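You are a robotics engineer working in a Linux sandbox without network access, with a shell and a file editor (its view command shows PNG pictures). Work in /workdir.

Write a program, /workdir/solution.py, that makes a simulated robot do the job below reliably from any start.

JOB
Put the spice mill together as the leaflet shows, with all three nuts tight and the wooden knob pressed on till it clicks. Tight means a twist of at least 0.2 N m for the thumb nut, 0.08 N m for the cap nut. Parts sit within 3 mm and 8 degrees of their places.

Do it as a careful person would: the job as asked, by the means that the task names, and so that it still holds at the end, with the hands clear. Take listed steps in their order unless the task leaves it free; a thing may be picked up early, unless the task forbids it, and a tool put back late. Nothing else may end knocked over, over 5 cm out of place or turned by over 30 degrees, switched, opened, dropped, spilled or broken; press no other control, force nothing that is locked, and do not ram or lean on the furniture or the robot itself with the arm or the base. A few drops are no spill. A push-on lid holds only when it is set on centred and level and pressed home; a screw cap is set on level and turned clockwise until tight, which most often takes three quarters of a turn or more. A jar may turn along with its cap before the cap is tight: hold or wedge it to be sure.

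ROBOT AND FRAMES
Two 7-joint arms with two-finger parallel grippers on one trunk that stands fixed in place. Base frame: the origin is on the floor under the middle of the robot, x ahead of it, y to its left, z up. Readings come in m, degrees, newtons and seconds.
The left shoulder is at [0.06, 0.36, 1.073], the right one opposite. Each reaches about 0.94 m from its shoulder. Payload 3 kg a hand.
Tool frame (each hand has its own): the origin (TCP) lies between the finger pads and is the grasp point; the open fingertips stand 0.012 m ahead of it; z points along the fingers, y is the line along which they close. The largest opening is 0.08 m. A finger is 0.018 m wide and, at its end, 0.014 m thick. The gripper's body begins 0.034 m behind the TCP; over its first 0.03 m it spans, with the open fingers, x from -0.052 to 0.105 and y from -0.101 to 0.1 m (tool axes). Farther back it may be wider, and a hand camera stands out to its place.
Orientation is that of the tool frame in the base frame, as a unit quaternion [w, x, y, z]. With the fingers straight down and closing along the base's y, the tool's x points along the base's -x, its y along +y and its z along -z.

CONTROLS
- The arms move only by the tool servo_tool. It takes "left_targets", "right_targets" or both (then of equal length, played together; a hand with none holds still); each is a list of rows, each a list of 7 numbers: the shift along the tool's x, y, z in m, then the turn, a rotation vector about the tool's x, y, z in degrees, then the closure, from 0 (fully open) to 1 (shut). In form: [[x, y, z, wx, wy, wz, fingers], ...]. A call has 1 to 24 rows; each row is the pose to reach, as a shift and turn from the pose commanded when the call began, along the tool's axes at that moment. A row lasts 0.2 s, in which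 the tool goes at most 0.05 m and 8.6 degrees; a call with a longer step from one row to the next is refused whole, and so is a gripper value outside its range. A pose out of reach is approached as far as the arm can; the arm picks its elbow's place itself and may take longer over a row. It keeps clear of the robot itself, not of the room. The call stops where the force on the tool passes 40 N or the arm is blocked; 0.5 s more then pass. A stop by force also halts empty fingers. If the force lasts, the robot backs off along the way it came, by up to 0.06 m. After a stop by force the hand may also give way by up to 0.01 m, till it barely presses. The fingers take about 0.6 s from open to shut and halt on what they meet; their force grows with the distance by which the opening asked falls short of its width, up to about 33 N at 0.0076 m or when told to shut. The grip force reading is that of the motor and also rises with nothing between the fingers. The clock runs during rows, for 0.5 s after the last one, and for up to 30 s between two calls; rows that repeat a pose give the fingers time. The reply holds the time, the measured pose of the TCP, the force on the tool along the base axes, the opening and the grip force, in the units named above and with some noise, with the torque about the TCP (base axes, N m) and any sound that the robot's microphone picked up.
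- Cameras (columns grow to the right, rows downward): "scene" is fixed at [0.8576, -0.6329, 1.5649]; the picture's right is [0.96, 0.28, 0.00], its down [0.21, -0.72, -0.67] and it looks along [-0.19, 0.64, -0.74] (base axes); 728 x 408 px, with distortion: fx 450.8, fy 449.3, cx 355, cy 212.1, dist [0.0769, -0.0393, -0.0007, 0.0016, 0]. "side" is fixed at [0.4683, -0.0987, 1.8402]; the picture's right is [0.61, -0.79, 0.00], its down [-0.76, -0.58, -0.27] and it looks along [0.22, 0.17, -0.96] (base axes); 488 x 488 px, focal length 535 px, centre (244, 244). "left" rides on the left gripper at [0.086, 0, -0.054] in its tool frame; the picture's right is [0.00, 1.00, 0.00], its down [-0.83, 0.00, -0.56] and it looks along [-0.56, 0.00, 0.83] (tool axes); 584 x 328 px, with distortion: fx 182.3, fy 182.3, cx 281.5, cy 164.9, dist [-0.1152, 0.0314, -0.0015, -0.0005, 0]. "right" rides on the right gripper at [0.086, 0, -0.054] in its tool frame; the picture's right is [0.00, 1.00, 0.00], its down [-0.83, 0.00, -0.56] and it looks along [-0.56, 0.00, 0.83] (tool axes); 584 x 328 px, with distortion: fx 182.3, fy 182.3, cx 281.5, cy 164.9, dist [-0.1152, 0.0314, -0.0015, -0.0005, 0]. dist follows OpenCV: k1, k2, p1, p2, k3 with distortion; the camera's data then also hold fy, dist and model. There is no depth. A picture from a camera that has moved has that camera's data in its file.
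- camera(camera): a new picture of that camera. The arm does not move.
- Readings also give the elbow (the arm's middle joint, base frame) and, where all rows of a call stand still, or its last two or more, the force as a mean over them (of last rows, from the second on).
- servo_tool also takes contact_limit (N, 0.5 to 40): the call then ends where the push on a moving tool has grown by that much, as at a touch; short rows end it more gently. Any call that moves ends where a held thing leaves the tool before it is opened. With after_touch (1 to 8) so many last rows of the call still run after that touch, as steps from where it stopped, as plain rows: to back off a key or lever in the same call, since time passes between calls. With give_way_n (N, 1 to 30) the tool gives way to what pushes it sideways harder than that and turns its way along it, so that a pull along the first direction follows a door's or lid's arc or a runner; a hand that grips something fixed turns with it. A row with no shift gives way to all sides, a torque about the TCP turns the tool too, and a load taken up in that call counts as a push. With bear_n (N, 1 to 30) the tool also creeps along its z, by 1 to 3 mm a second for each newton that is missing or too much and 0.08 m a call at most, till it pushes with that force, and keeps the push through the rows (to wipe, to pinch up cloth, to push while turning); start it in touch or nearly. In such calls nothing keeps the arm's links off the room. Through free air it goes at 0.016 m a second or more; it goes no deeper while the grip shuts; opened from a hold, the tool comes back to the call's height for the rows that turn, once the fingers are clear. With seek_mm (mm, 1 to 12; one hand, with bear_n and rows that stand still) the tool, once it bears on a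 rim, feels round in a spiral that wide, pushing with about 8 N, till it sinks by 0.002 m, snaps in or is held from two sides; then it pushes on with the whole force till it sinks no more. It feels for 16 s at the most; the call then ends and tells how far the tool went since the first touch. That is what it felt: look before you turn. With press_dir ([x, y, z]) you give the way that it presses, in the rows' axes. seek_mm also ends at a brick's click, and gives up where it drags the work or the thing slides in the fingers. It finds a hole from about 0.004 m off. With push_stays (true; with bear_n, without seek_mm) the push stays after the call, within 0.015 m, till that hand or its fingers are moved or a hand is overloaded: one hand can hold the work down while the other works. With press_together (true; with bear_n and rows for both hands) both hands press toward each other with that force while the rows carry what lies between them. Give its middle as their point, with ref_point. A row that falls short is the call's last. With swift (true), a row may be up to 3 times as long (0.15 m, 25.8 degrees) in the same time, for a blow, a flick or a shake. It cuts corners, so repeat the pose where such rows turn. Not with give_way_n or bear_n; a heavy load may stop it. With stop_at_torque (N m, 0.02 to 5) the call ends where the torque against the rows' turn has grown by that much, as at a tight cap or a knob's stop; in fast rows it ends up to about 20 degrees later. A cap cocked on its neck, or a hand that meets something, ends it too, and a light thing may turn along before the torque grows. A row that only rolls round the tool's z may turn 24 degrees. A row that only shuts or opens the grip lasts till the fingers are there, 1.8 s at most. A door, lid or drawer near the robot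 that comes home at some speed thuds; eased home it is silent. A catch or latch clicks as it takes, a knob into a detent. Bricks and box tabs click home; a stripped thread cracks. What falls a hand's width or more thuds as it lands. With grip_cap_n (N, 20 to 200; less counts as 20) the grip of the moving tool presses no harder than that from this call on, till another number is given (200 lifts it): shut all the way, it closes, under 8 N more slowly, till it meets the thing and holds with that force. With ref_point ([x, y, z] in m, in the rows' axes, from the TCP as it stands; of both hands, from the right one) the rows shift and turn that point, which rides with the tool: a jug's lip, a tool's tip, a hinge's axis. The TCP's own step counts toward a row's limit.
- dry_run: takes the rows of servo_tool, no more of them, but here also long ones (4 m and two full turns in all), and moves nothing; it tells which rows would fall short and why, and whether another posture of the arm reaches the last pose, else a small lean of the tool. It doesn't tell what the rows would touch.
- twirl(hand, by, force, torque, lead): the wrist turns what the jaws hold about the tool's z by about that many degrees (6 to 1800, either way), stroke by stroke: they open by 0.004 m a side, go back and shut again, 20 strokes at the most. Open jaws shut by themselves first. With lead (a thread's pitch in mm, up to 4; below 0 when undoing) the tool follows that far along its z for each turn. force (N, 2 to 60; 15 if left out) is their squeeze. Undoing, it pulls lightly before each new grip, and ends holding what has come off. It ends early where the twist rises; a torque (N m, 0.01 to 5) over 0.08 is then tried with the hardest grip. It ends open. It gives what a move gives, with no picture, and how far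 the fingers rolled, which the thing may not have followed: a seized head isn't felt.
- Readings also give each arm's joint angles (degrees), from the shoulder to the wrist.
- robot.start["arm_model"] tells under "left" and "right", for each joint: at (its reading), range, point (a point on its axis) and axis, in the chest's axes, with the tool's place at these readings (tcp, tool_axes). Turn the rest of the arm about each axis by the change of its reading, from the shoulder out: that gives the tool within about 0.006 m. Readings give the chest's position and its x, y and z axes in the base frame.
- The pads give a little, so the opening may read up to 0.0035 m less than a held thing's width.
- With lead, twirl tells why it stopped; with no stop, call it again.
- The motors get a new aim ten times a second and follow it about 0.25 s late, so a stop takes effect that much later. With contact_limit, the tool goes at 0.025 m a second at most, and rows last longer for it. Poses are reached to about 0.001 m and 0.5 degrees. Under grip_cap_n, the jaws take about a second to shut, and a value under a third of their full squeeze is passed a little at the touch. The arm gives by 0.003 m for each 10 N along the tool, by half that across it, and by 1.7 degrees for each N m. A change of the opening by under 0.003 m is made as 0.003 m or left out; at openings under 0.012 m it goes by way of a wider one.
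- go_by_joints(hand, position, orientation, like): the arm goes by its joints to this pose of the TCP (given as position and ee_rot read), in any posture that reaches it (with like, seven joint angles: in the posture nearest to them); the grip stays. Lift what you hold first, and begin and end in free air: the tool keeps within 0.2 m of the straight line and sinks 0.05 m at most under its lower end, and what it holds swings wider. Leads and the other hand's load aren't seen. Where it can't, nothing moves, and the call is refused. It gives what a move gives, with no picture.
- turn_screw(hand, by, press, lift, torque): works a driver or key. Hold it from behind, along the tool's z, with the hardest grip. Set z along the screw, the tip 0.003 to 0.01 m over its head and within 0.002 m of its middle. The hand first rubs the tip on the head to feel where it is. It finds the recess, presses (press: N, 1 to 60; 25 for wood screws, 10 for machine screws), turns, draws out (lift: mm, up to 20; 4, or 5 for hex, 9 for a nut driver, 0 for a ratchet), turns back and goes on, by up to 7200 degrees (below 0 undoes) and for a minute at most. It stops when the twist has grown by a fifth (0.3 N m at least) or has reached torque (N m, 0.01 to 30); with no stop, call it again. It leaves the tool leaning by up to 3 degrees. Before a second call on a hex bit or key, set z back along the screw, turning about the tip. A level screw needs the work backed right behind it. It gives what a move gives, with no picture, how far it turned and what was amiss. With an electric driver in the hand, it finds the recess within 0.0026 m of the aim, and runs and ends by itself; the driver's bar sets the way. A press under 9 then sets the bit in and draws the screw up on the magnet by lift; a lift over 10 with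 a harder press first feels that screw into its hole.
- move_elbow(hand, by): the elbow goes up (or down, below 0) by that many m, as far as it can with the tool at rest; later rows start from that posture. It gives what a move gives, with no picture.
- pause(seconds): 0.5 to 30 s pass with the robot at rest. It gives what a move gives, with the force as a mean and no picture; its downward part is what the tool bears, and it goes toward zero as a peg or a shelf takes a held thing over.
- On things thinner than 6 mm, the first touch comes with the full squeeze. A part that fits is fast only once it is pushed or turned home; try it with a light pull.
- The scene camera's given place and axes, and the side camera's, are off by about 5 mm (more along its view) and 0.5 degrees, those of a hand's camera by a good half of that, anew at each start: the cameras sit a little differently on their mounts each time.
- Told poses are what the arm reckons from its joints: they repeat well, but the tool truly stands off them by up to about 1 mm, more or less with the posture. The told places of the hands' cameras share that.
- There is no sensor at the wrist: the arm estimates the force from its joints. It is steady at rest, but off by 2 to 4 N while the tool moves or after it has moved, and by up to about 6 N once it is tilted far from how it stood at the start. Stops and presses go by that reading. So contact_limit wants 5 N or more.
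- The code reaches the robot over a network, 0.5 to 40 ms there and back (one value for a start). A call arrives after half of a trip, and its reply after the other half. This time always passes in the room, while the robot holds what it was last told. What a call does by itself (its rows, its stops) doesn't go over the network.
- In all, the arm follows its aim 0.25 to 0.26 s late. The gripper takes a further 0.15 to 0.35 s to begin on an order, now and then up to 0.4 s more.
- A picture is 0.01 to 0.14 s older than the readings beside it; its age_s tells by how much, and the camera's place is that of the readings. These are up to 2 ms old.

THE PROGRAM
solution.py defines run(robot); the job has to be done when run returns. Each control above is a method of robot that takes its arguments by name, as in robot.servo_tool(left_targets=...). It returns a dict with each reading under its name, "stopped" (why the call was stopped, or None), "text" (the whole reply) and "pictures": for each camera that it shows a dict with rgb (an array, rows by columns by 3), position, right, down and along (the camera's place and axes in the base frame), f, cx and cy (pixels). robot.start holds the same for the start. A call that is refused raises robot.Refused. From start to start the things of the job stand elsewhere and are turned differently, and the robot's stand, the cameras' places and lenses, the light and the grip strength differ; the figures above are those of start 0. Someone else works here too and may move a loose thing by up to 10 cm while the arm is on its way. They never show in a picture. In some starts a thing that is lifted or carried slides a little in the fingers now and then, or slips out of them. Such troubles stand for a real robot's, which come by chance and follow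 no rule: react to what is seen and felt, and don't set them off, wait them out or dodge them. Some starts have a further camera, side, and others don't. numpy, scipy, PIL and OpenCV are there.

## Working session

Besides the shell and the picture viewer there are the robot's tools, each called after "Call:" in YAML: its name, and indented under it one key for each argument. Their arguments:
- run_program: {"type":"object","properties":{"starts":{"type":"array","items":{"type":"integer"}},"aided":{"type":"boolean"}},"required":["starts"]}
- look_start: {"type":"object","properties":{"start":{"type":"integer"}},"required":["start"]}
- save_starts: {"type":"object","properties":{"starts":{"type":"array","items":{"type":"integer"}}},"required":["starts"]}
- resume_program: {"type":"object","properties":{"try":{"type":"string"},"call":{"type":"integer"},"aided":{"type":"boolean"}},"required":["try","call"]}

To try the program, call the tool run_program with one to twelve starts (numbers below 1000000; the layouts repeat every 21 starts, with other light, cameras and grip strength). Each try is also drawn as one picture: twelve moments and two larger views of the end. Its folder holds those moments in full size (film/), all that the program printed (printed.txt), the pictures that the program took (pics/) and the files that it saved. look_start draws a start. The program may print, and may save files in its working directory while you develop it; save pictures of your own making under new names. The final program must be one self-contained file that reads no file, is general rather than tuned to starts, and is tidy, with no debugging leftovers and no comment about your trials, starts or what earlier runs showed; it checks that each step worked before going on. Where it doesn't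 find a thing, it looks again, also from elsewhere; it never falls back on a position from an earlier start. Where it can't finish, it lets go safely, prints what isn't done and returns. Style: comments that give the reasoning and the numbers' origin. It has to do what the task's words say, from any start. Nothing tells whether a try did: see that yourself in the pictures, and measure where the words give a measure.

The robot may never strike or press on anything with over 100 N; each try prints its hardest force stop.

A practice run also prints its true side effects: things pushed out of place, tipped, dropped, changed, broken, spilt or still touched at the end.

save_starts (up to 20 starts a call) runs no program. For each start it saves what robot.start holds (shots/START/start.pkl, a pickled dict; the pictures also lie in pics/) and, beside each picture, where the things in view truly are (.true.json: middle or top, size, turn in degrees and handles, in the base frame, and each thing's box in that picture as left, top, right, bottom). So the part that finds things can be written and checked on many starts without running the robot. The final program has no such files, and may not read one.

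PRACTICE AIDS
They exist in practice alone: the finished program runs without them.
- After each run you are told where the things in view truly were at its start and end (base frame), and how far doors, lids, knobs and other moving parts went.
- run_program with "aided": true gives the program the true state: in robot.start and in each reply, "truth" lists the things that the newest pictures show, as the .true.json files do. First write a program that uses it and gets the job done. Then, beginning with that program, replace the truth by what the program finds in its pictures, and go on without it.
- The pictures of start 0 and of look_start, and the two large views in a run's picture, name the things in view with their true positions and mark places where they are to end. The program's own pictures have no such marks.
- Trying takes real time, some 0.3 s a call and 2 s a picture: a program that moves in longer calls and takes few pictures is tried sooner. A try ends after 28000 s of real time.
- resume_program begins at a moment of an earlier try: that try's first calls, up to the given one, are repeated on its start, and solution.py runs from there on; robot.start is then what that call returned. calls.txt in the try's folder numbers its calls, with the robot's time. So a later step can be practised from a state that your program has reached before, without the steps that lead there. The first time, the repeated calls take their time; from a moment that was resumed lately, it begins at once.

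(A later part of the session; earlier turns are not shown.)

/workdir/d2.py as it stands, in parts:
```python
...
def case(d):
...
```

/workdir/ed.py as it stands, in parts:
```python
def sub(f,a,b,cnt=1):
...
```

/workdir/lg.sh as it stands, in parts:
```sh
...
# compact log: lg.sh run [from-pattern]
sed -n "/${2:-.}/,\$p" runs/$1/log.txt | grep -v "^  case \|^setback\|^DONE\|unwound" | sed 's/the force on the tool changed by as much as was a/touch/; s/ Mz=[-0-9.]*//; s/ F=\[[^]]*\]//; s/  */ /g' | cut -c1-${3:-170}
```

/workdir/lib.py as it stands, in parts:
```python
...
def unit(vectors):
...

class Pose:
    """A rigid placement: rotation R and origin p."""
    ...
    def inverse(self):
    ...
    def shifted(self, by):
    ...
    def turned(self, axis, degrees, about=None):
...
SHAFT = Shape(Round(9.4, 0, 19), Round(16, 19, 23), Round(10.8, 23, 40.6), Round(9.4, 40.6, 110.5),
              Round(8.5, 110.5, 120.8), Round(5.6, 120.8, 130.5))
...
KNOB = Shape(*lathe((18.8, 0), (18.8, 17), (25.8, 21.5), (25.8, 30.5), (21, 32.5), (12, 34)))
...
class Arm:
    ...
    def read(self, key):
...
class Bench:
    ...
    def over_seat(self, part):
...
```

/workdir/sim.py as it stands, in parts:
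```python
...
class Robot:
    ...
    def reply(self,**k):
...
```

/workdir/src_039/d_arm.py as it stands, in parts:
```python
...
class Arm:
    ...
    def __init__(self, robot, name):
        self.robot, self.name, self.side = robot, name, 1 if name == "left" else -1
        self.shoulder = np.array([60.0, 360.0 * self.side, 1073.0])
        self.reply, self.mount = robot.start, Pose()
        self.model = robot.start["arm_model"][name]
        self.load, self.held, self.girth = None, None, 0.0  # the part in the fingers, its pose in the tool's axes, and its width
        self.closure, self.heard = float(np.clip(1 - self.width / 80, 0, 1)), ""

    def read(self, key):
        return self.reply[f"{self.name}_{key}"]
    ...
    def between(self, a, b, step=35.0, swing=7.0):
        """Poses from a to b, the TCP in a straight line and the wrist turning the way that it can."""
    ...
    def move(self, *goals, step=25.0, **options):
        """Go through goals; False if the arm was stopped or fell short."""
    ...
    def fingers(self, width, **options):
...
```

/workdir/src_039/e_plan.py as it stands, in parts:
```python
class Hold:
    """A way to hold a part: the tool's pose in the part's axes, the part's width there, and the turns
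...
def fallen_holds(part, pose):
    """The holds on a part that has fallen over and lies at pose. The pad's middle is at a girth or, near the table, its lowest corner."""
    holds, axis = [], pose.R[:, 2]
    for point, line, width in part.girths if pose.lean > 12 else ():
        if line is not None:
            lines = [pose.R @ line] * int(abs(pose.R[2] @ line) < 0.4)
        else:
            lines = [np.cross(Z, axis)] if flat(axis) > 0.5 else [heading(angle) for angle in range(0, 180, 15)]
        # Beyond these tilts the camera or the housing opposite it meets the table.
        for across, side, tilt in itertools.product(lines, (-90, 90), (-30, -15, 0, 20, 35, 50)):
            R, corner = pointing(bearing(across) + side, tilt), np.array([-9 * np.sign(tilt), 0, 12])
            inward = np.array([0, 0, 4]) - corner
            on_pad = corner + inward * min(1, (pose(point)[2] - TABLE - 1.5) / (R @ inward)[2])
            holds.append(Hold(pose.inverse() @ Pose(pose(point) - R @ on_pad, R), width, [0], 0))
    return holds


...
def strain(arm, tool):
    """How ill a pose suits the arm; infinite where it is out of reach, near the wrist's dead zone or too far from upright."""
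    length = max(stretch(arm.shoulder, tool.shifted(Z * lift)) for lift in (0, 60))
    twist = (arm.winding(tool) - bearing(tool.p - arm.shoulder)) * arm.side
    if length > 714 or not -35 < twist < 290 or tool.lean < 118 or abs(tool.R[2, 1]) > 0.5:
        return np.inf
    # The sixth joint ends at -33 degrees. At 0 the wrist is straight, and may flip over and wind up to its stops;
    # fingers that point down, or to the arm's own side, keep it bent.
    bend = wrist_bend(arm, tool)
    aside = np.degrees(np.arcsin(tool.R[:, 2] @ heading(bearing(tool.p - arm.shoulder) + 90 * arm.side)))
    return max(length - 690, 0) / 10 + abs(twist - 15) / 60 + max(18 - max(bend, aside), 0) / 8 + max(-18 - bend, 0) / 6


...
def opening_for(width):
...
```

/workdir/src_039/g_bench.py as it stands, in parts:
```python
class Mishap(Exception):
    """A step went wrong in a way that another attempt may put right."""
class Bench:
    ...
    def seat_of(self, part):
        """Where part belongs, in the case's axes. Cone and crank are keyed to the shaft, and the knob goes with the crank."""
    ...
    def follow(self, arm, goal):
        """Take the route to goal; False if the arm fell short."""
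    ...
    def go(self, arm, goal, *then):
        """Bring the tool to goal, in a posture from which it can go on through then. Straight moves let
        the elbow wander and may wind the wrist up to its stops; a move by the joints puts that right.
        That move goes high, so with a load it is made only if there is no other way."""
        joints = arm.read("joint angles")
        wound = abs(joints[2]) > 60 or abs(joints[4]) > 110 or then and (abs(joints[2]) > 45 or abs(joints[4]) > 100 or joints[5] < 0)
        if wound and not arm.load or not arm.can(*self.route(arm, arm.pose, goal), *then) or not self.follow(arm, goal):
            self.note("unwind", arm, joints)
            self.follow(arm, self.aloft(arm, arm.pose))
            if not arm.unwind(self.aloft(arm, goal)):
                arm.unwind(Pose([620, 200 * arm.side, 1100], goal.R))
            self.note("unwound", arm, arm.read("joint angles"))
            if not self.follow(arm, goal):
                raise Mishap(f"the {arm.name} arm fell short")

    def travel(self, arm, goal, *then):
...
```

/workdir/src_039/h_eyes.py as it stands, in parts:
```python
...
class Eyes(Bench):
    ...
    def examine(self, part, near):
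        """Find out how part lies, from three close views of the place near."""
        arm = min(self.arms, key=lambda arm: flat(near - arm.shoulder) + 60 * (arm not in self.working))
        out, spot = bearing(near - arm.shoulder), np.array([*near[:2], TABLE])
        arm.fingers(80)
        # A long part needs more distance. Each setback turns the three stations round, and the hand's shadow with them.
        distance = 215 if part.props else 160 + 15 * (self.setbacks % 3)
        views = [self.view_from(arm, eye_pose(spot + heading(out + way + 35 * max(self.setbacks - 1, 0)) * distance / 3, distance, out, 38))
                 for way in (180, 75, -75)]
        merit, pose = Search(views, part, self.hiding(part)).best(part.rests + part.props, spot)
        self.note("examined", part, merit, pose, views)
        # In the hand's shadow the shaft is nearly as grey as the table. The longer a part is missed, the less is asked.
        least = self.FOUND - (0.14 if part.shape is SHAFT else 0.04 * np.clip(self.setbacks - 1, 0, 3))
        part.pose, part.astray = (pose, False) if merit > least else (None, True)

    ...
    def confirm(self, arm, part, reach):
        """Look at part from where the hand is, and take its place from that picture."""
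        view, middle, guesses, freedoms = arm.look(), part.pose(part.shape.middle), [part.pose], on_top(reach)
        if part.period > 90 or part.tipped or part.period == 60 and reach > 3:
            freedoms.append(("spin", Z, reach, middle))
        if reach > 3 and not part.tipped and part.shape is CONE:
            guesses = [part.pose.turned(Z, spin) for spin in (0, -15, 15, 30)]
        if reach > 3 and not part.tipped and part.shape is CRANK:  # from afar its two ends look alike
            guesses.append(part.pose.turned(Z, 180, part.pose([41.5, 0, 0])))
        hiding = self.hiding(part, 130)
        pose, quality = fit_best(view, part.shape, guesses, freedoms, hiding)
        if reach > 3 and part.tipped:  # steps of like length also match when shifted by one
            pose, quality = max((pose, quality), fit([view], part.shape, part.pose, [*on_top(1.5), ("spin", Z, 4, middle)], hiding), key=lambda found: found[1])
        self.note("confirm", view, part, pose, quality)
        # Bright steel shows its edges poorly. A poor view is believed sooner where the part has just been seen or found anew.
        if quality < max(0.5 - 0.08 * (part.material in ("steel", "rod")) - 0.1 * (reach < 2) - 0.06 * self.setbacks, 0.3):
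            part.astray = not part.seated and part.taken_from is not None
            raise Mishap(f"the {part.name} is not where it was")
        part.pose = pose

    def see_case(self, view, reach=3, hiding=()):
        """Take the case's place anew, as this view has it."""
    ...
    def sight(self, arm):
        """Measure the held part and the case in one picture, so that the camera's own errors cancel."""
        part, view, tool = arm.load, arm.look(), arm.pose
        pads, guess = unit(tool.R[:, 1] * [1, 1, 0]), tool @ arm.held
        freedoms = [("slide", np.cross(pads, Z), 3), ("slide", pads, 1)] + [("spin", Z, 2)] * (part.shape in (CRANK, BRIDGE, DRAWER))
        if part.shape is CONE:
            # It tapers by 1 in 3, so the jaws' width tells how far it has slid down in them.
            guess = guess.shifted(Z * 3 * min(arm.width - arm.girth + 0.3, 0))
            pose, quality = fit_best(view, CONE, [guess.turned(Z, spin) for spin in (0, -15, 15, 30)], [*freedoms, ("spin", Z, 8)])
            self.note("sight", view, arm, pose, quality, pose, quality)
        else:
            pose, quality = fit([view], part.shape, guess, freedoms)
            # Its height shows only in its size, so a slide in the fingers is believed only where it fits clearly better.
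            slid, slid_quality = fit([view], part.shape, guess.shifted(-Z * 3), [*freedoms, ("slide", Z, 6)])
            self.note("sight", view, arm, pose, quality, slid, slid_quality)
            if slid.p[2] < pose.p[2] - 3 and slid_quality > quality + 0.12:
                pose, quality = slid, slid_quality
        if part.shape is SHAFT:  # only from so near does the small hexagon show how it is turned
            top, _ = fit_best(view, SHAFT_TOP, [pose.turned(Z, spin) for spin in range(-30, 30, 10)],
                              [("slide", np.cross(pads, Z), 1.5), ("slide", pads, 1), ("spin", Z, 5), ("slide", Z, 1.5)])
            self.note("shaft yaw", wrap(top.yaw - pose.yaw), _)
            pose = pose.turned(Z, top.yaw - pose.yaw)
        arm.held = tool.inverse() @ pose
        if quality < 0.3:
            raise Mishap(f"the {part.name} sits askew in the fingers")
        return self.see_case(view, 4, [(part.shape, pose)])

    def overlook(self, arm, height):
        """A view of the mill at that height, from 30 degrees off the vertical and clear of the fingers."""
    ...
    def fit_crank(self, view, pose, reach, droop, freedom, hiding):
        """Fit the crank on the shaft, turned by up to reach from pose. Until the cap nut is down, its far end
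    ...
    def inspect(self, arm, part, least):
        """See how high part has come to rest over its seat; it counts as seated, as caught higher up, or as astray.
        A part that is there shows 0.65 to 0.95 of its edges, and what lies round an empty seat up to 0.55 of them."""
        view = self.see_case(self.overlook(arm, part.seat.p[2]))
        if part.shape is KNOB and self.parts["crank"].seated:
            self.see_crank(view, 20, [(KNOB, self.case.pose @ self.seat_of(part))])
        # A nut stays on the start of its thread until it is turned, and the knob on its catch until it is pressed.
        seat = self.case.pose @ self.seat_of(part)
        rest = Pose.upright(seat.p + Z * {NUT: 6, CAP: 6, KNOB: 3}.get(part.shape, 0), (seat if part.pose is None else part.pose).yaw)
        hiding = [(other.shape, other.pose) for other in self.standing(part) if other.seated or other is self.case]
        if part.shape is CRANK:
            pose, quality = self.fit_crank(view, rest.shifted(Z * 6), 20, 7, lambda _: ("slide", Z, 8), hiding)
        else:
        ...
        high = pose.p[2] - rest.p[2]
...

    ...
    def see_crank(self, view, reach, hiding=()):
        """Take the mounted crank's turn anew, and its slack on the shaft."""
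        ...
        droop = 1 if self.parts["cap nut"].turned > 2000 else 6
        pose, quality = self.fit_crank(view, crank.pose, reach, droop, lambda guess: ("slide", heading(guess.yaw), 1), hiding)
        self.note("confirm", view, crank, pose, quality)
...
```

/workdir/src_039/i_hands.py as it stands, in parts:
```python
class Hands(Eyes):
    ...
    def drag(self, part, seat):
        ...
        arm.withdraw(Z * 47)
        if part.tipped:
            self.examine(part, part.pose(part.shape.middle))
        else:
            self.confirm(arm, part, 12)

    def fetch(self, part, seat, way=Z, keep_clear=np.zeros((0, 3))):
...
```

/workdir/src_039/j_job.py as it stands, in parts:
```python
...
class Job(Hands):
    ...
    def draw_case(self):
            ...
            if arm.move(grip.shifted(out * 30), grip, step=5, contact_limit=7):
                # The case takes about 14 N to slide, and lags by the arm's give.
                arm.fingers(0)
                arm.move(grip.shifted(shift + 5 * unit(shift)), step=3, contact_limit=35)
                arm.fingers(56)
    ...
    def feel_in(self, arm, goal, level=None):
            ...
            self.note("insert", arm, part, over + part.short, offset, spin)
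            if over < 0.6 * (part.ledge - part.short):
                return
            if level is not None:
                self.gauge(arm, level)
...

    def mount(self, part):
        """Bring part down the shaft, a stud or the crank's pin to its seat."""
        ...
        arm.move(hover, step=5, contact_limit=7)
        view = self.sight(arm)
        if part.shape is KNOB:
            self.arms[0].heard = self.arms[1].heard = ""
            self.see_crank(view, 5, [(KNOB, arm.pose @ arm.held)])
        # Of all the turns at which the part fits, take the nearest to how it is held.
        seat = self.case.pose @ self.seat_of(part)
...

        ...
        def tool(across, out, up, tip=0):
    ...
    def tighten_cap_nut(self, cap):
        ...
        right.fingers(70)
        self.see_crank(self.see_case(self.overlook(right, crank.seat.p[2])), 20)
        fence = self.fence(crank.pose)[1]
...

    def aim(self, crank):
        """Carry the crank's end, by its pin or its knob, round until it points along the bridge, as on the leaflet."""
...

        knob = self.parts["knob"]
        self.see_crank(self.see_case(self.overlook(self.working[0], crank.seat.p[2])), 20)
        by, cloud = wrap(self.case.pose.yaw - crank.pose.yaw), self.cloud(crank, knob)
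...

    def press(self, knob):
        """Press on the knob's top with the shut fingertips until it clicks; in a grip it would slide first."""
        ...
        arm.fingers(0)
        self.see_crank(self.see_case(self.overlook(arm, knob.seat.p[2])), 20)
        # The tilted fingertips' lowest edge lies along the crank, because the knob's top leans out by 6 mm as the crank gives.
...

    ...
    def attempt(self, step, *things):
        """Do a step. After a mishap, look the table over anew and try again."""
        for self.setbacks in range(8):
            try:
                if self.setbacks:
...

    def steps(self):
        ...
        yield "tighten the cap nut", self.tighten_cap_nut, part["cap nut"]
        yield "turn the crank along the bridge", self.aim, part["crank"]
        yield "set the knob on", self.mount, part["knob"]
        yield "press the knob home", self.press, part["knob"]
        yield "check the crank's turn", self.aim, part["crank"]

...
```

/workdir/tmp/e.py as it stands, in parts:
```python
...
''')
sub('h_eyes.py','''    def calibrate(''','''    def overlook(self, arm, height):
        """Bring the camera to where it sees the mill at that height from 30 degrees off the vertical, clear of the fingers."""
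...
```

```bash
cd /workdir && cat > e_.py <<'E'
from ed import *
sub('e_plan.py','''    holds, axis = [], pose.R[:, 2]
''','''    holds, axis, walls = [], pose.R[:, 2], pose(part.shape.walls)
''')
sub('e_plan.py','''            holds.append(Hold(pose.inverse() @ Pose(pose(point) - R @ on_pad, R), width, [0], 0))
''','''            tool = Pose(pose(point) - R @ on_pad, R)
            # The pads must not overlap a shoulder that is wider than the girth.
            x, y, z = abs(tool.inverse()(walls) - Z * 1.5).T
            if not ((x < 9) & (z < 10.5) & (y > width / 2 + 2) & (y < opening_for(width) / 2)).any():
                holds.append(Hold(pose.inverse() @ tool, width, [0], 0))
''')
sub('e_plan.py','''    return max(length - 690, 0) / 10 + abs(twist - 15) / 60 + max(18 - max(bend, aside), 0) / 8 + max(-18 - bend, 0) / 6
''','''    risk = max(18 - max(bend, aside), 0) / 8 + max(-18 - bend, 0) / 6
    return max(length - 690, 0) / 10 + abs(twist - 15) / 60 + risk + arm.stalls * (2 * risk + 2)
''')
sub('d_arm.py','''        self.closure, self.heard = float(np.clip(1 - self.width / 80, 0, 1)), ""
''','''        self.closure, self.heard = float(np.clip(1 - self.width / 80, 0, 1)), ""
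        self.stalls = 0  # how often it has run into its joints' stops during the step in hand
''')
sub('g_bench.py','''            if not self.follow(arm, goal):
                raise Mishap(f"the {arm.name} arm fell short")''','''            if not self.follow(arm, goal):
                arm.stalls += 1
                raise Mishap(f"the {arm.name} arm fell short")''')
sub('j_job.py','''        for self.setbacks in range(8):
''','''        self.arms[0].stalls = self.arms[1].stalls = 0
        for self.setbacks in range(8):
''')
sub('h_eyes.py','''        if part.period > 90 or part.tipped or part.period == 60 and reach > 3:''','''        if part.period > 90 or 12 < part.pose.lean < 168 or part.period == 60 and reach > 3:''')
sub('h_eyes.py','''        # In the hand's shadow the shaft is nearly as grey as the table. The longer a part is missed, the less is asked.
        least = self.FOUND - (0.14 if part.shape is SHAFT else 0.04 * np.clip(self.setbacks - 1, 0, 3))''',
'''        # In the hand's shadow steel, above all the shaft, is nearly as grey as the table. The longer a part is missed, the less is asked.
        least = self.FOUND - (0.14 if part.shape is SHAFT else 0.04 * np.clip(self.setbacks - 1, part.material == "steel", 3))''')
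sub('i_hands.py','''        if part.tipped:
            self.examine(part, part.pose(part.shape.middle))
        else:
            self.confirm(arm, part, 12)
''','''        # It may have lagged behind the fingertips, or rolled on.
        self.examine(part, part.pose(part.shape.middle))
''')
between('h_eyes.py','''        view = self.see_case(self.overlook(arm, part.seat.p[2]))''','''        # A nut stays''','''        view = self.see_case(self.overlook(arm, part.seat.p[2]))
        if part.shape is KNOB and self.parts["crank"].seated:
            self.see_crank(view, 20, [(KNOB, self.case.pose @ self.seat_of(part))])
''')
sub('h_eyes.py','''        pose, quality = self.fit_crank(view, crank.pose, reach, droop,''','''        centred = Pose(self.case.pose(crank.seat.p), crank.pose.R)
        pose, quality = self.fit_crank(view, centred, reach, droop,''')
open('src/h_eyes.py','a').write('''
    def find_crank(self, arm):
        """Look from the side how the mounted crank is turned."""
        self.see_crank(self.see_case(self.overlook(arm, self.parts["crank"].seat.p[2])), 20)
''')
sub('j_job.py','''        self.see_crank(self.see_case(self.overlook(right, crank.seat.p[2])), 20)''','''        self.find_crank(right)''')
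sub('j_job.py','''        self.see_crank(self.see_case(self.overlook(self.working[0], crank.seat.p[2])), 20)''','''        self.find_crank(self.working[0])''')
sub('j_job.py','''        self.see_crank(self.see_case(self.overlook(arm, knob.seat.p[2])), 20)''','''        self.find_crank(arm)''')
sub('j_job.py','''        view = self.sight(arm)
        if part.shape is KNOB:
            self.arms[0].heard = self.arms[1].heard = ""
            self.see_crank(view, 5, [(KNOB, arm.pose @ arm.held)])
''','''        self.sight(arm)
''')
sub('j_job.py','''    def press(self, knob):''','''    def set_knob(self, knob):
        """Turn the crank to its place and put the knob on. The knob and its shadow hide the pin, so that is measured beforehand."""
        if not knob.seated:
            self.aim(self.parts["crank"])
            self.arms[0].heard = self.arms[1].heard = ""
            self.mount(knob)

    def press(self, knob):''')
sub('j_job.py','''        yield "turn the crank along the bridge", self.aim, part["crank"]
        yield "set the knob on", self.mount, part["knob"]
''','''        yield "set the knob on", self.set_knob, part["knob"]
''')
sub('j_job.py','''"check the crank's turn"''','''"turn the crank along the bridge"''')
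sub('h_eyes.py','''        return self.see_case(view, 4, [(part.shape, pose)])''','''        self.see_case(view, 4, [(part.shape, pose)])''')
sub('j_job.py','''                # The case takes about 14 N to slide, and lags by the arm's give.
                arm.fingers(0)
                arm.move(grip.shifted(shift + 5 * unit(shift)), step=3, contact_limit=35)''','''                # The case takes 14 N or more to slide, and lags by the arm's give. A slight lift takes some weight off it.
                arm.fingers(0)
                if arm.move(grip.shifted(Z * 1.5), step=1, contact_limit=15):
                    arm.move(grip.shifted(shift + 5 * unit(shift) + Z * 1.5), step=2, contact_limit=33)''')
E
python3 e_.py && ./mk.sh && cat sim.py | head -80
```

```text
# offline kinematic sim: real planning and sequencing, perfect-ish perception
import sys,types,glob,time,pickle,traceback,os
os.environ['OMP_NUM_THREADS']='1'; os.environ['OPENBLAS_NUM_THREADS']='1'
exec(open('lib.py').read())
LAY=pickle.load(open('layouts.pkl','rb')); LF=pickle.load(open('leaflets.pkl','rb'))
START=pickle.load(open('shots/0/start.pkl','rb')); START={k:v for k,v in START.items() if k!='pictures'}
PARTS=make_parts()
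def show(P): return f"({P.p[0]:.0f},{P.p[1]:.0f}) y{P.yaw:.0f}"+(f" lean{P.lean:.0f}" if P.lean>5 else '')
def foot(n,P): return P(PARTS[n].shape.skin[::3])[:,:2]
def gapto(W,n,P):
    oth=np.vstack([foot(m,Q) for m,Q in W.items() if m!=n and m!='shaft'])
    return cKDTree(oth).query(foot(n,P))[0].min()
def layout(s,rng):
    if s<21:
        L=LAY[s]; W={n:Pose.upright([v[0],v[1],TABLE],v[2]) for n,v in L.items()}
        W.setdefault('holder',W['shaft']); W['leaflet']=Pose(*LF.get(s,LF[6]))
    else:
        W={'leaflet':Pose(*LF[rng.choice(list(LF))])}
        for n in ['case','shaft','drawer','hopper','bridge','crank','ring','cone','bush','spacer','thumb nut','second thumb nut','cap nut','knob']:
            a=np.array([LAY[k][n] for k in LAY]); m='holder' if n=='shaft' else n
            for k in range(3000):
                v=rng.uniform(a.min(0),a.max(0)); P=Pose.upright([v[0],v[1],TABLE],v[2])
                if n=='case' and gapto(W,m,P)>8 or gapto(W,m,P)>22-k/200: break
            W[m]=P
    W['shaft']=W['holder'].shifted(Z*7); return W
class Refused(Exception): pass
class Robot:
    Refused=Refused
    def __init__(self,W,log):
        self.start=START; self.W=W; self.log=log; self.P={}; self.w={'left':80,'right':80}; self.att={}; self.t=0; self.hits=set()
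        for n in self.w:
            w,x,y,z=START[n+'_ee_rot']; self.P[n]=Pose(np.array(START[n+'_position'])*1000,Rotation.from_quat([x,y,z,w]).as_matrix())
    def reply(self,**k):
        r={'stopped':None,'t':self.t,'heard':'snap',**k}
        for n,P in self.P.items():
            x,y,z,w=Rotation.from_matrix(P.R).as_quat()
            r.update({n+'_position':P.p/1000,n+'_ee_rot':[w,x,y,z],n+'_gripper_width':self.w[n]/1000,n+'_joint angles':[0,20,0,90,0,50,0]})
        return r
    def servo_tool(self,left_targets=None,right_targets=None,**o):
        n='left' if left_targets else 'right'; rows=left_targets or right_targets; P0=self.P[n]; sh=np.array([60,360*(1 if n=='left' else -1),1073.])
        self.t+=0.5+0.2*len(rows)
        for r in rows:
            P=P0@Pose(np.array(r[:3])*1000,Rotation.from_rotvec(r[3:6],degrees=True).as_matrix())
            if stretch(sh,P)>722: self.log.append(f'<short {traceback.extract_stack()[-7].name}>'); return self.reply(**{'out of reach':1})
            self.P[n]=P
        if n in self.att:
            m,H=self.att[n]; new=self.P[n]@H
            if m=='case': self.move_case(new)
            else: self.W[m]=new
        want=80*(1-rows[-1][6])
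        if n in self.att and want>self.w[n]+1: self.drop(self.att.pop(n)[0]); self.w[n]=want
        elif n not in self.att:
            self.w[n]=want
            fn=[f.name for f in traceback.extract_stack()]
            if want<1 and 'fingers' in fn and ('pick' in fn or fn[-4]=='draw_case' or fn[-4]=='aim'):
                m=self.job.target if 'pick' in fn else 'case' if fn[-4]=='draw_case' else 'crank'
                self.att[n]=(m,self.P[n].inverse()@self.W[m]); self.w[n]=self.job.tw if 'pick' in fn else 30 if m=='case' else 5
        return self.reply()
    def move_case(self,new):
        new=Pose.upright([*new.p[:2],TABLE],new.yaw); self.W['case']=new
    def drop(self,m):
        P=self.W[m]; part=PARTS[m]
        if m=='case': return
        if P(part.shape.points)[:,2].min()<TABLE+12 and not (m in('shaft','drawer') and P.p[2]>TABLE+5 and P.lean<5):
            best=max(((rest,k) for rest in part.rests for k in range(0,360,part.period)),key=lambda o:max((o[0].R[2]@turn(Z,o[1])*s)@P.R[2] for s in (1,-1)[:1+part.reversible]))[0]
            yaw=P.yaw if best.lean<5 else bearing(P.R[:,2])-bearing(best.R[:,2]) if best.lean<175 else 0
            self.W[m]=Pose.upright([*P(part.shape.middle)[:2],TABLE],yaw)@best
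    def dry_run(self,**k): return {}
    def pause(self,seconds): return self.reply()
    def go_by_joints(self,hand,position,orientation,like=None):
        w,x,y,z=orientation; self.P[hand]=Pose(np.array(position)*1000,Rotation.from_quat([x,y,z,w]).as_matrix()); return self.reply()
    def twirl(self,hand,by,**k): return self.reply(**{'fingers rolled':2300,'stopped':'torque asked'})
class Sim(Job):
    def noisy(self,n,s=0.6,a=1.0):
        P=self.robot.W[n]; return P.shifted([*self.rng.normal(0,s,2),0]).turned(Z,self.rng.normal(0,a)*(PARTS[n].period>10))
    def note(self,what,*x):
        L=self.robot.log
        if what=='plan' and x[1] is None and self.verbose: L.append(f'[no plan {x[0].name} {show(x[0].pose)}]')
        if what=='plan' and x[1] is not None and x[1].cost>11: L.append(f'[{x[0].name} cost {x[1].cost:.0f}]')
        if what=='mishap':
```

```bash
cd /workdir && grep -h "insert.*knob -[4-9]" runs/03[3-9]*/log.txt | sed 's/.*g=[0-9.]* //; s/the force on the tool changed by as much as was a/touch/' | sort | uniq -c | sort -k4 | tail -12; cat > e_.py <<'E'
from ed import *
sub('j_job.py','''        if not knob.seated:
            self.aim(self.parts["crank"])
            self.arms[0].heard = self.arms[1].heard = ""
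            self.mount(knob)
''','''        if knob.pose is not None and not self.over_seat(knob):
            self.aim(self.parts["crank"])
        self.arms[0].heard = self.arms[1].heard = ""
        self.mount(knob)
''')
sub('j_job.py','''            if over < 0.6 * (part.ledge - part.short):
                return
''','''            if part.shape is KNOB and offset.any() and not arm.reply["stopped"]:
                break  # nothing bears it: it has gone down beside the pin
            if over < 0.6 * (part.ledge - part.short):
                return
''')
E
python3 e_.py && ./mk.sh && (time python3 sim.py 0 0 0 1 2 3 4 5 6 7 8 9 10) > o1.txt 2>&1 & cd /workdir; sleep 3; (time python3 sim.py 0 0 11 12 13 14 15 16 17 18 19 20) > o2.txt 2>&1; wait; cut -c1-260 o1.txt o2.txt
```

```text
      1   knob -4.81 [0. 0. 0.] 0
      1   knob -5.0 [0. 0. 0.] 0
      1   knob -5.5 [0. 0. 0.] 0
      1   knob -6.0 [0. 0. 0.] 0
      1   knob -6.1 [0. 0. 0.] 0
      2   knob -4.8 [0. 0. 0.] 0
      2   knob -5.2 [0. 0. 0.] 0
      2   knob -5.6 [0. 0. 0.] 0
      3   knob -4.5 [0. 0. 0.] 0
      3   knob -5.1 [0. 0. 0.] 0
      1   knob -4.2 [0.78 0.45 0.  ] 0
      1   knob -4.7 [0.78 0.45 0.  ] 0
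0/0 ok 32s 
1/0 ok 34s (crank>(609,240) y-59)
2/0 ok 32s 
3/0 ok 43s (bridge>None) (way bridge right 0 c1/1) (thumb nut>(630,160) y-34) (drag bridge right [-77. -64.])
4/0 ok 50s (way case right 56 c1/1) (draw 27) (crank>(653,-69) y-80) (bridge>None) (way bridge right 0 c0/0) (drag bridge right [-22. -39.]) [bridge cost 19]
5/0 ok 47s (crank>(626,156) y-85) (bridge>(675,235) y-158)
6/0 ok 33s (bridge>None) (way bridge right 0 c1/1) (drag bridge right [-23.  -9.]) [bridge cost 16]
7/0 ok 41s (way case right 56 cinf/0) (drawer>(605,221) y-60) (draw 21) (bridge>None) (way bridge right 0 c0/0) (drag bridge right [-22. -39.]) (bridge>(810,-125) y166) [bridge cost 14]
8/0 ok 35s (bush>(630,-20) y-74)
9/0 ok 31s 
10/0 ok 36s (way case right 56 c1/1) (draw 27) (crank>(658,-79) y-132)

real	6m54.912s
user	6m50.935s
sys	0m0.152s
11/0 ok 34s (way case right 56 c2/0) (draw 27)
12/0 ok 64s (cone>(630,130) y-117) (bridge>(780,-95) y-175) (bush>(705,-125) y-45)
13/0 ok 53s (way case right 56 c2/1) (draw 9) (cone>None) (hopper>(675,265) y-88) [cone cost 13] (bridge>None) (way bridge right 0 c2/2) (spacer>(705,-155) y-93) (drag bridge right [-50. -87.])
14/0 ok 33s 
15/0 ok 40s (way case left 56 c1/1) (draw 24) (bridge>(675,-200) y6)
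16/0 ok 53s (way case left 56 c1/1) (draw 39) (bridge>None) (way bridge right 0 c0/0) (drag bridge right [-34. -29.]) (bridge>(630,175) y-3)
17/0 ok 28s 
18/0 ok 41s (way case right 56 cinf/0) (drawer>(606,219) y-56) (bush>(675,-125) y-134) (draw 12) (bridge>None) (way bridge right 0 c1/1) (drag bridge right [-42. -15.])
19/0 ok 33s (way case left 56 c1/1) (draw 36) (bridge>(675,-260) y-58)
20/0 ok 45s (cone>(810,355) y-22) (bridge>None) (way bridge right 0 c0/0) (drag bridge right [-45.   0.])

real	7m4.170s
user	7m1.680s
sys	0m0.172s
```

```bash
cd /workdir && cat > e_.py <<'E'
from ed import *
sub('j_job.py','''offset.any() and not arm.reply["stopped"]:
                break  # nothing bears it: it has gone down beside the pin''','''offset.any() and over < -1.7:
                break  # the crank doesn't hold it back: it has gone down beside the pin''')
E
python3 e_.py && ./mk.sh && cat lib.py dv.py y1.py > solution.py && python3 -c "import ast;ast.parse(open('solution.py').read())" && head -c 1500 land.py && (timeout 500 python3 land.py 1 40 2>&1 | tail -45 | cut -c1-200)
```

```text
# land.py SEED N [parts]: random landings, planner only
exec(open('sim.py').read().split("if __name__")[0])
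ORDER=['drawer','shaft','cone','ring','hopper','bridge','bush','thumb nut','second thumb nut','spacer','crank','cap nut','knob']
def setup(k,seed,names):
    rng=np.random.default_rng([k,seed]); log=[]; lay=int(rng.integers(21)); W=layout(lay,rng); rb=Robot(W,log); job=Sim(rb); rb.job=job; job.rng=rng; job.verbose=0; job.tag=f'L{k}_{seed}'; job.shove=[]
    name=str(rng.choice(names)); job.attempt(job.draw_case)
    for n in ORDER[:ORDER.index(name)]:
        p=job.parts[n]; p.pose=W[n]=job.case.pose@p.seat; p.seated=True
    part=job.parts[name]; part.taken_from=P0=W[name]
    rest=part.rests[0] if len(part.rests)==1 or rng.random()<0.4 else part.rests[rng.integers(1,len(part.rests))]
    rolls=part.period==10 and 30<rest.lean<150 or name=='cone' and 30<rest.lean<150
    for _ in range(500):
        a=P0(part.shape.middle); a=a+(W['case'].p-a)*rng.uniform(0,0.8)*(rng.random()<0.25); a[2]=TABLE
        kick=np.array([*rng.normal(0,50 if rolls else 28,2),0]); yaw=rng.uniform(0,360) if rest.lean>1 else P0.yaw+rng.normal(0,25)
        rr=rest@Pose(R=turn(Z,0)); P=None
        for s in np.linspace(0,1,int(flat(kick)/3)+2):
            Q=Pose.upright(a+kick*s,yaw)@rr
            if gapto(W,name,Q)>2.5: P=Q
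            elif P is not None: break
        if P is not None:
            f=foot(name,P)
            if f[:,0].min()>552 and -375<f[:,1].min() and f[:,1].max()<515 and nok 0/1 L10 cap nut lean 90 at (757,-341) case (395,-89) 4s [cap nut cost 15] (cap nut>(720,-289) y150)
ok 1/1 L10 hopper lean 74 at (905,320) case (-214,207) 31s (hopper>None) (way hopper left 0 c0/0) (drag hopper left [-70.   6.]) (hopper>None) (way hopper left 0 c0/0) (drag hopper left [-45.   4.]) (
ok 2/1 L6 cap nut lean 0 at (747,-179) case (268,-30) 2s 
ok 3/1 L20 ring lean 90 at (618,365) case (-251,-203) 4s (ring>(631,355) y-178)
ok 4/1 L9 knob lean 81 at (639,-94) case (135,-147) 6s (knob>(645,-81) y-30)
ok 5/1 L2 crank lean 90 at (604,-92) case (239,-84) 8s (crank>None) (knob>(690,-230) y-21) (crank>(666,31) y-150)
ok 6/1 L1 thumb nut lean 90 at (726,-103) case (178,-29) 12s [thumb nut cost 32] (thumb nut>(682,-105) y-30 lean90) [thumb nut cost 16] (thumb nut>(675,-111) y-30)
ok 7/1 L18 crank lean 0 at (644,-86) case (188,-120) 2s 
ok 8/1 L17 cone lean 0 at (753,257) case (-164,-81) 5s 
ok 9/1 L5 crank lean 90 at (606,-109) case (78,-208) 6s (crank>(665,-131) y148)
FAIL 10/1 L19 shaft lean 92 at (885,218) case (-45,176) 89s (shaft>None) (way shaft left 0 c7/5) (hopper>(660,220) y-54) (drag shaft left [-2. 25.]) (shaft>None) (way shaft left 0 c3/3) (drag shaft le
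ok 11/1 L6 cone lean 180 at (780,321) case (-232,3) 12s [cone cost 41] (cone>(714,310) y-0 lean100) [cone cost 24] (cone>(631,236) y60)
ok 12/1 L19 second thumb nut lean 0 at (792,-235) case (301,-130) 2s 
ok 13/1 L20 ring lean 0 at (645,422) case (-312,-186) 1s 
ok 14/1 L0 ring lean 90 at (684,358) case (-249,-136) 4s (ring>(690,370) y-149)
ok 15/1 L15 hopper lean 0 at (883,325) case (-117,242) 1s 
ok 16/1 L8 cap nut lean 180 at (783,-240) case (306,75) 9s [cap nut cost 42] (cap nut>(779,-256) y90 lean90) [cap nut cost 21] (cap nut>(781,-260) y-60)
ok 17/1 L3 second thumb nut lean 0 at (712,-187) case (256,37) 3s 
ok 18/1 L19 thumb nut lean 0 at (715,-126) case (168,-142) 3s 
ok 19/1 L10 bush lean 0 at (725,-97) case (151,-65) 4s 
ok 20/1 L3 bridge lean 90 at (880,-139) case (166,186) 4s (bridge>None) (way bridge right 0 c0/0) (drag bridge right [  2. -70.])
ok 21/1 L14 crank lean 90 at (614,-130) case (188,-111) 5s (crank>(660,-68) y-91)
ok 22/1 L19 ring lean 90 at (717,317) case (-214,81) 4s (ring>(706,311) y60)
ok 23/1 L14 spacer lean 90 at (841,-122) case (163,116) 4s [spacer cost 21] (spacer>(809,-185) y-30)
ok 24/1 L3 thumb nut lean 90 at (878,-309) case (331,228) 10s [thumb nut cost 33] (thumb nut>(745,-132) y-60 lean90) [thumb nut cost 16] (thumb nut>(810,-170) y-30)
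ok 25/1 L9 drawer lean 0 at (721,246) case (-180,4) 1s 
ok 26/1 L15 second thumb nut lean 0 at (713,-347) case (336,-283) 2s 
ok 27/1 L1 bridge lean 0 at (822,-85) case (155,67) 1s [bridge cost 13]
ok 28/1 L15 hopper lean 74 at (897,348) case (-128,267) 5s [hopper cost 31] (hopper>(802,357) y60 lean74) (hopper>(778,370) y60)
ok 29/1 L19 spacer lean 0 at (751,-126) case (186,-112) 3s 
ok 30/1 L17 cap nut lean 90 at (714,-270) case (356,8) 4s [cap nut cost 14] (cap nut>(720,-275) y150)
ok 31/1 L7 cone lean 0 at (732,215) case (-116,-44) 4s 
FAIL 32/1 L14 cap nut lean 0 at (959,-204) case (237,239) 0s (cap nut>None) !no hand can get at the cap nut (cap nut>None) !no hand can get at the cap nut (cap nut>None) !no hand can get at the cap nu
ok 33/1 L4 drawer lean 90 at (660,229) case (-188,-50) 20s (crank>(651,-70) y-77) (drawer>None) (way drawer right 0 c0/0) (drag drawer right [-24.   7.]) [drawer cost 40] (drawer>(614,182) y-61 lean90
ok 34/1 L14 crank lean 90 at (689,-130) case (182,-35) 7s [crank cost 12] (crank>(684,-132) y32)
ok 35/1 L7 cap nut lean 90 at (850,-272) case (375,57) 9s [cap nut cost 34] (cap nut>(810,-300) y90 lean90) [cap nut cost 21] (cap nut>(810,-305) y-30)
ok 36/1 L1 second thumb nut lean 90 at (945,-282) case (345,200) 30s (second thumb nut>None) (way second thumb nut right 0 c2/2) (drag second thumb nut right [-90. -43.]) [second thumb nut cost 18] (s
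ok 37/1 L16 spacer lean 0 at (727,-170) case (202,-141) 3s 
ok 38/1 L13 ring lean 90 at (678,404) case (-256,-247) 5s [ring cost 16] (ring>(674,339) y58)
ok 39/1 L19 knob lean 180 at (615,-246) case (222,-289) 9s [knob cost 43] (knob>(648,-245) y-180 lean81) (knob>(644,-244) y-60)
```

```bash
cd /workdir && (timeout 500 python3 land.py 2 24 bush 2>&1 | tail -45 | cut -c1-200)
```

```text
ok 0/2 L20 bush lean 68 at (724,-61) case (151,-24) 17s [bush cost 31] (bush>(741,-75) y120 lean68) [bush cost 18] (bush>(735,-80) y-0)
ok 1/2 L13 bush lean 90 at (769,-132) case (180,80) 13s [bush cost 30] (bush>(745,-104) y-150 lean68) (bush>(750,-95) y-0)
ok 2/2 L10 bush lean 180 at (646,-70) case (108,-134) 14s [bush cost 43] (bush>(656,-120) y-150 lean90) (bush>(661,-125) y-90)
ok 3/2 L17 bush lean 0 at (787,-40) case (116,24) 2s 
ok 4/2 L6 bush lean 0 at (781,-131) case (220,4) 2s 
ok 5/2 L16 bush lean 68 at (681,-140) case (153,-166) 14s (bush>None) (knob>(645,-20) y-112) (bush>(661,-216) y-7)
ok 6/2 L11 bush lean 180 at (715,-71) case (128,-31) 37s [bush cost 45] (bush>(756,-122) y120 lean90) [bush cost 31] (bush>(756,-134) y120 lean68) [bush cost 13] (bush>(810,-140) y-0)
ok 7/2 L5 bush lean 68 at (781,-94) case (155,-39) 103s (bush>None) (way bush right 0 c1/1) (drag bush right [24. -7.]) [bush cost 15] (bush>(660,175) y-0)
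ok 8/2 L0 bush lean 90 at (677,-73) case (175,-52) 10s [bush cost 30] (bush>(694,-70) y30 lean68) (bush>(706,-65) y30)
ok 9/2 L1 bush lean 0 at (726,-49) case (123,-31) 4s 
ok 10/2 L19 bush lean 68 at (785,-116) case (195,-77) 4s (bush>(795,-109) y-10)
ok 11/2 L2 bush lean 180 at (785,-45) case (117,58) 17s [bush cost 49] (bush>(787,-166) y120 lean90) [bush cost 15] (bush>(779,-170) y-60)
ok 12/2 L14 bush lean 90 at (688,-41) case (93,-43) 86s (bush>None) (way bush left 0 c1/1) (drag bush left [-18. -17.]) (bush>(630,175) y-120)
ok 13/2 L0 bush lean 180 at (702,-86) case (182,-26) 15s [bush cost 44] (bush>(682,-99) y-120 lean90) [bush cost 18] (bush>(630,130) y-0)
ok 14/2 L11 bush lean 0 at (702,-36) case (91,-47) 4s 
ok 15/2 L18 bush lean 0 at (725,-147) case (241,-30) 3s 
ok 16/2 L4 bush lean 0 at (773,-56) case (119,-7) 2s 
ok 17/2 L16 bush lean 0 at (670,-107) case (119,-160) 3s 
FAIL 18/2 L4 bush lean 90 at (831,-53) case (125,53) 22s (bush>None) !no hand can get at the bush (bush>None) !no hand can get at the bush (bush>None) !no hand can get at the bush
ok 19/2 L1 bush lean 68 at (663,-55) case (134,-95) 7s (bush>(675,-94) y-22)
ok 20/2 L19 bush lean 0 at (723,-13) case (74,-80) 4s 
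ok 21/2 L19 bush lean 68 at (719,-26) case (81,-91) 20s (bush>None) (crank>(612,-73) y-64) (bush>(674,-19) y90)
ok 22/2 L14 bush lean 180 at (635,-43) case (99,-95) 15s [bush cost 43] (bush>(640,241) y-150 lean90) (bush>(645,235) y90)
ok 23/2 L1 bush lean 68 at (715,-128) case (203,-38) 6s (bush>(689,-125) y-20)
```

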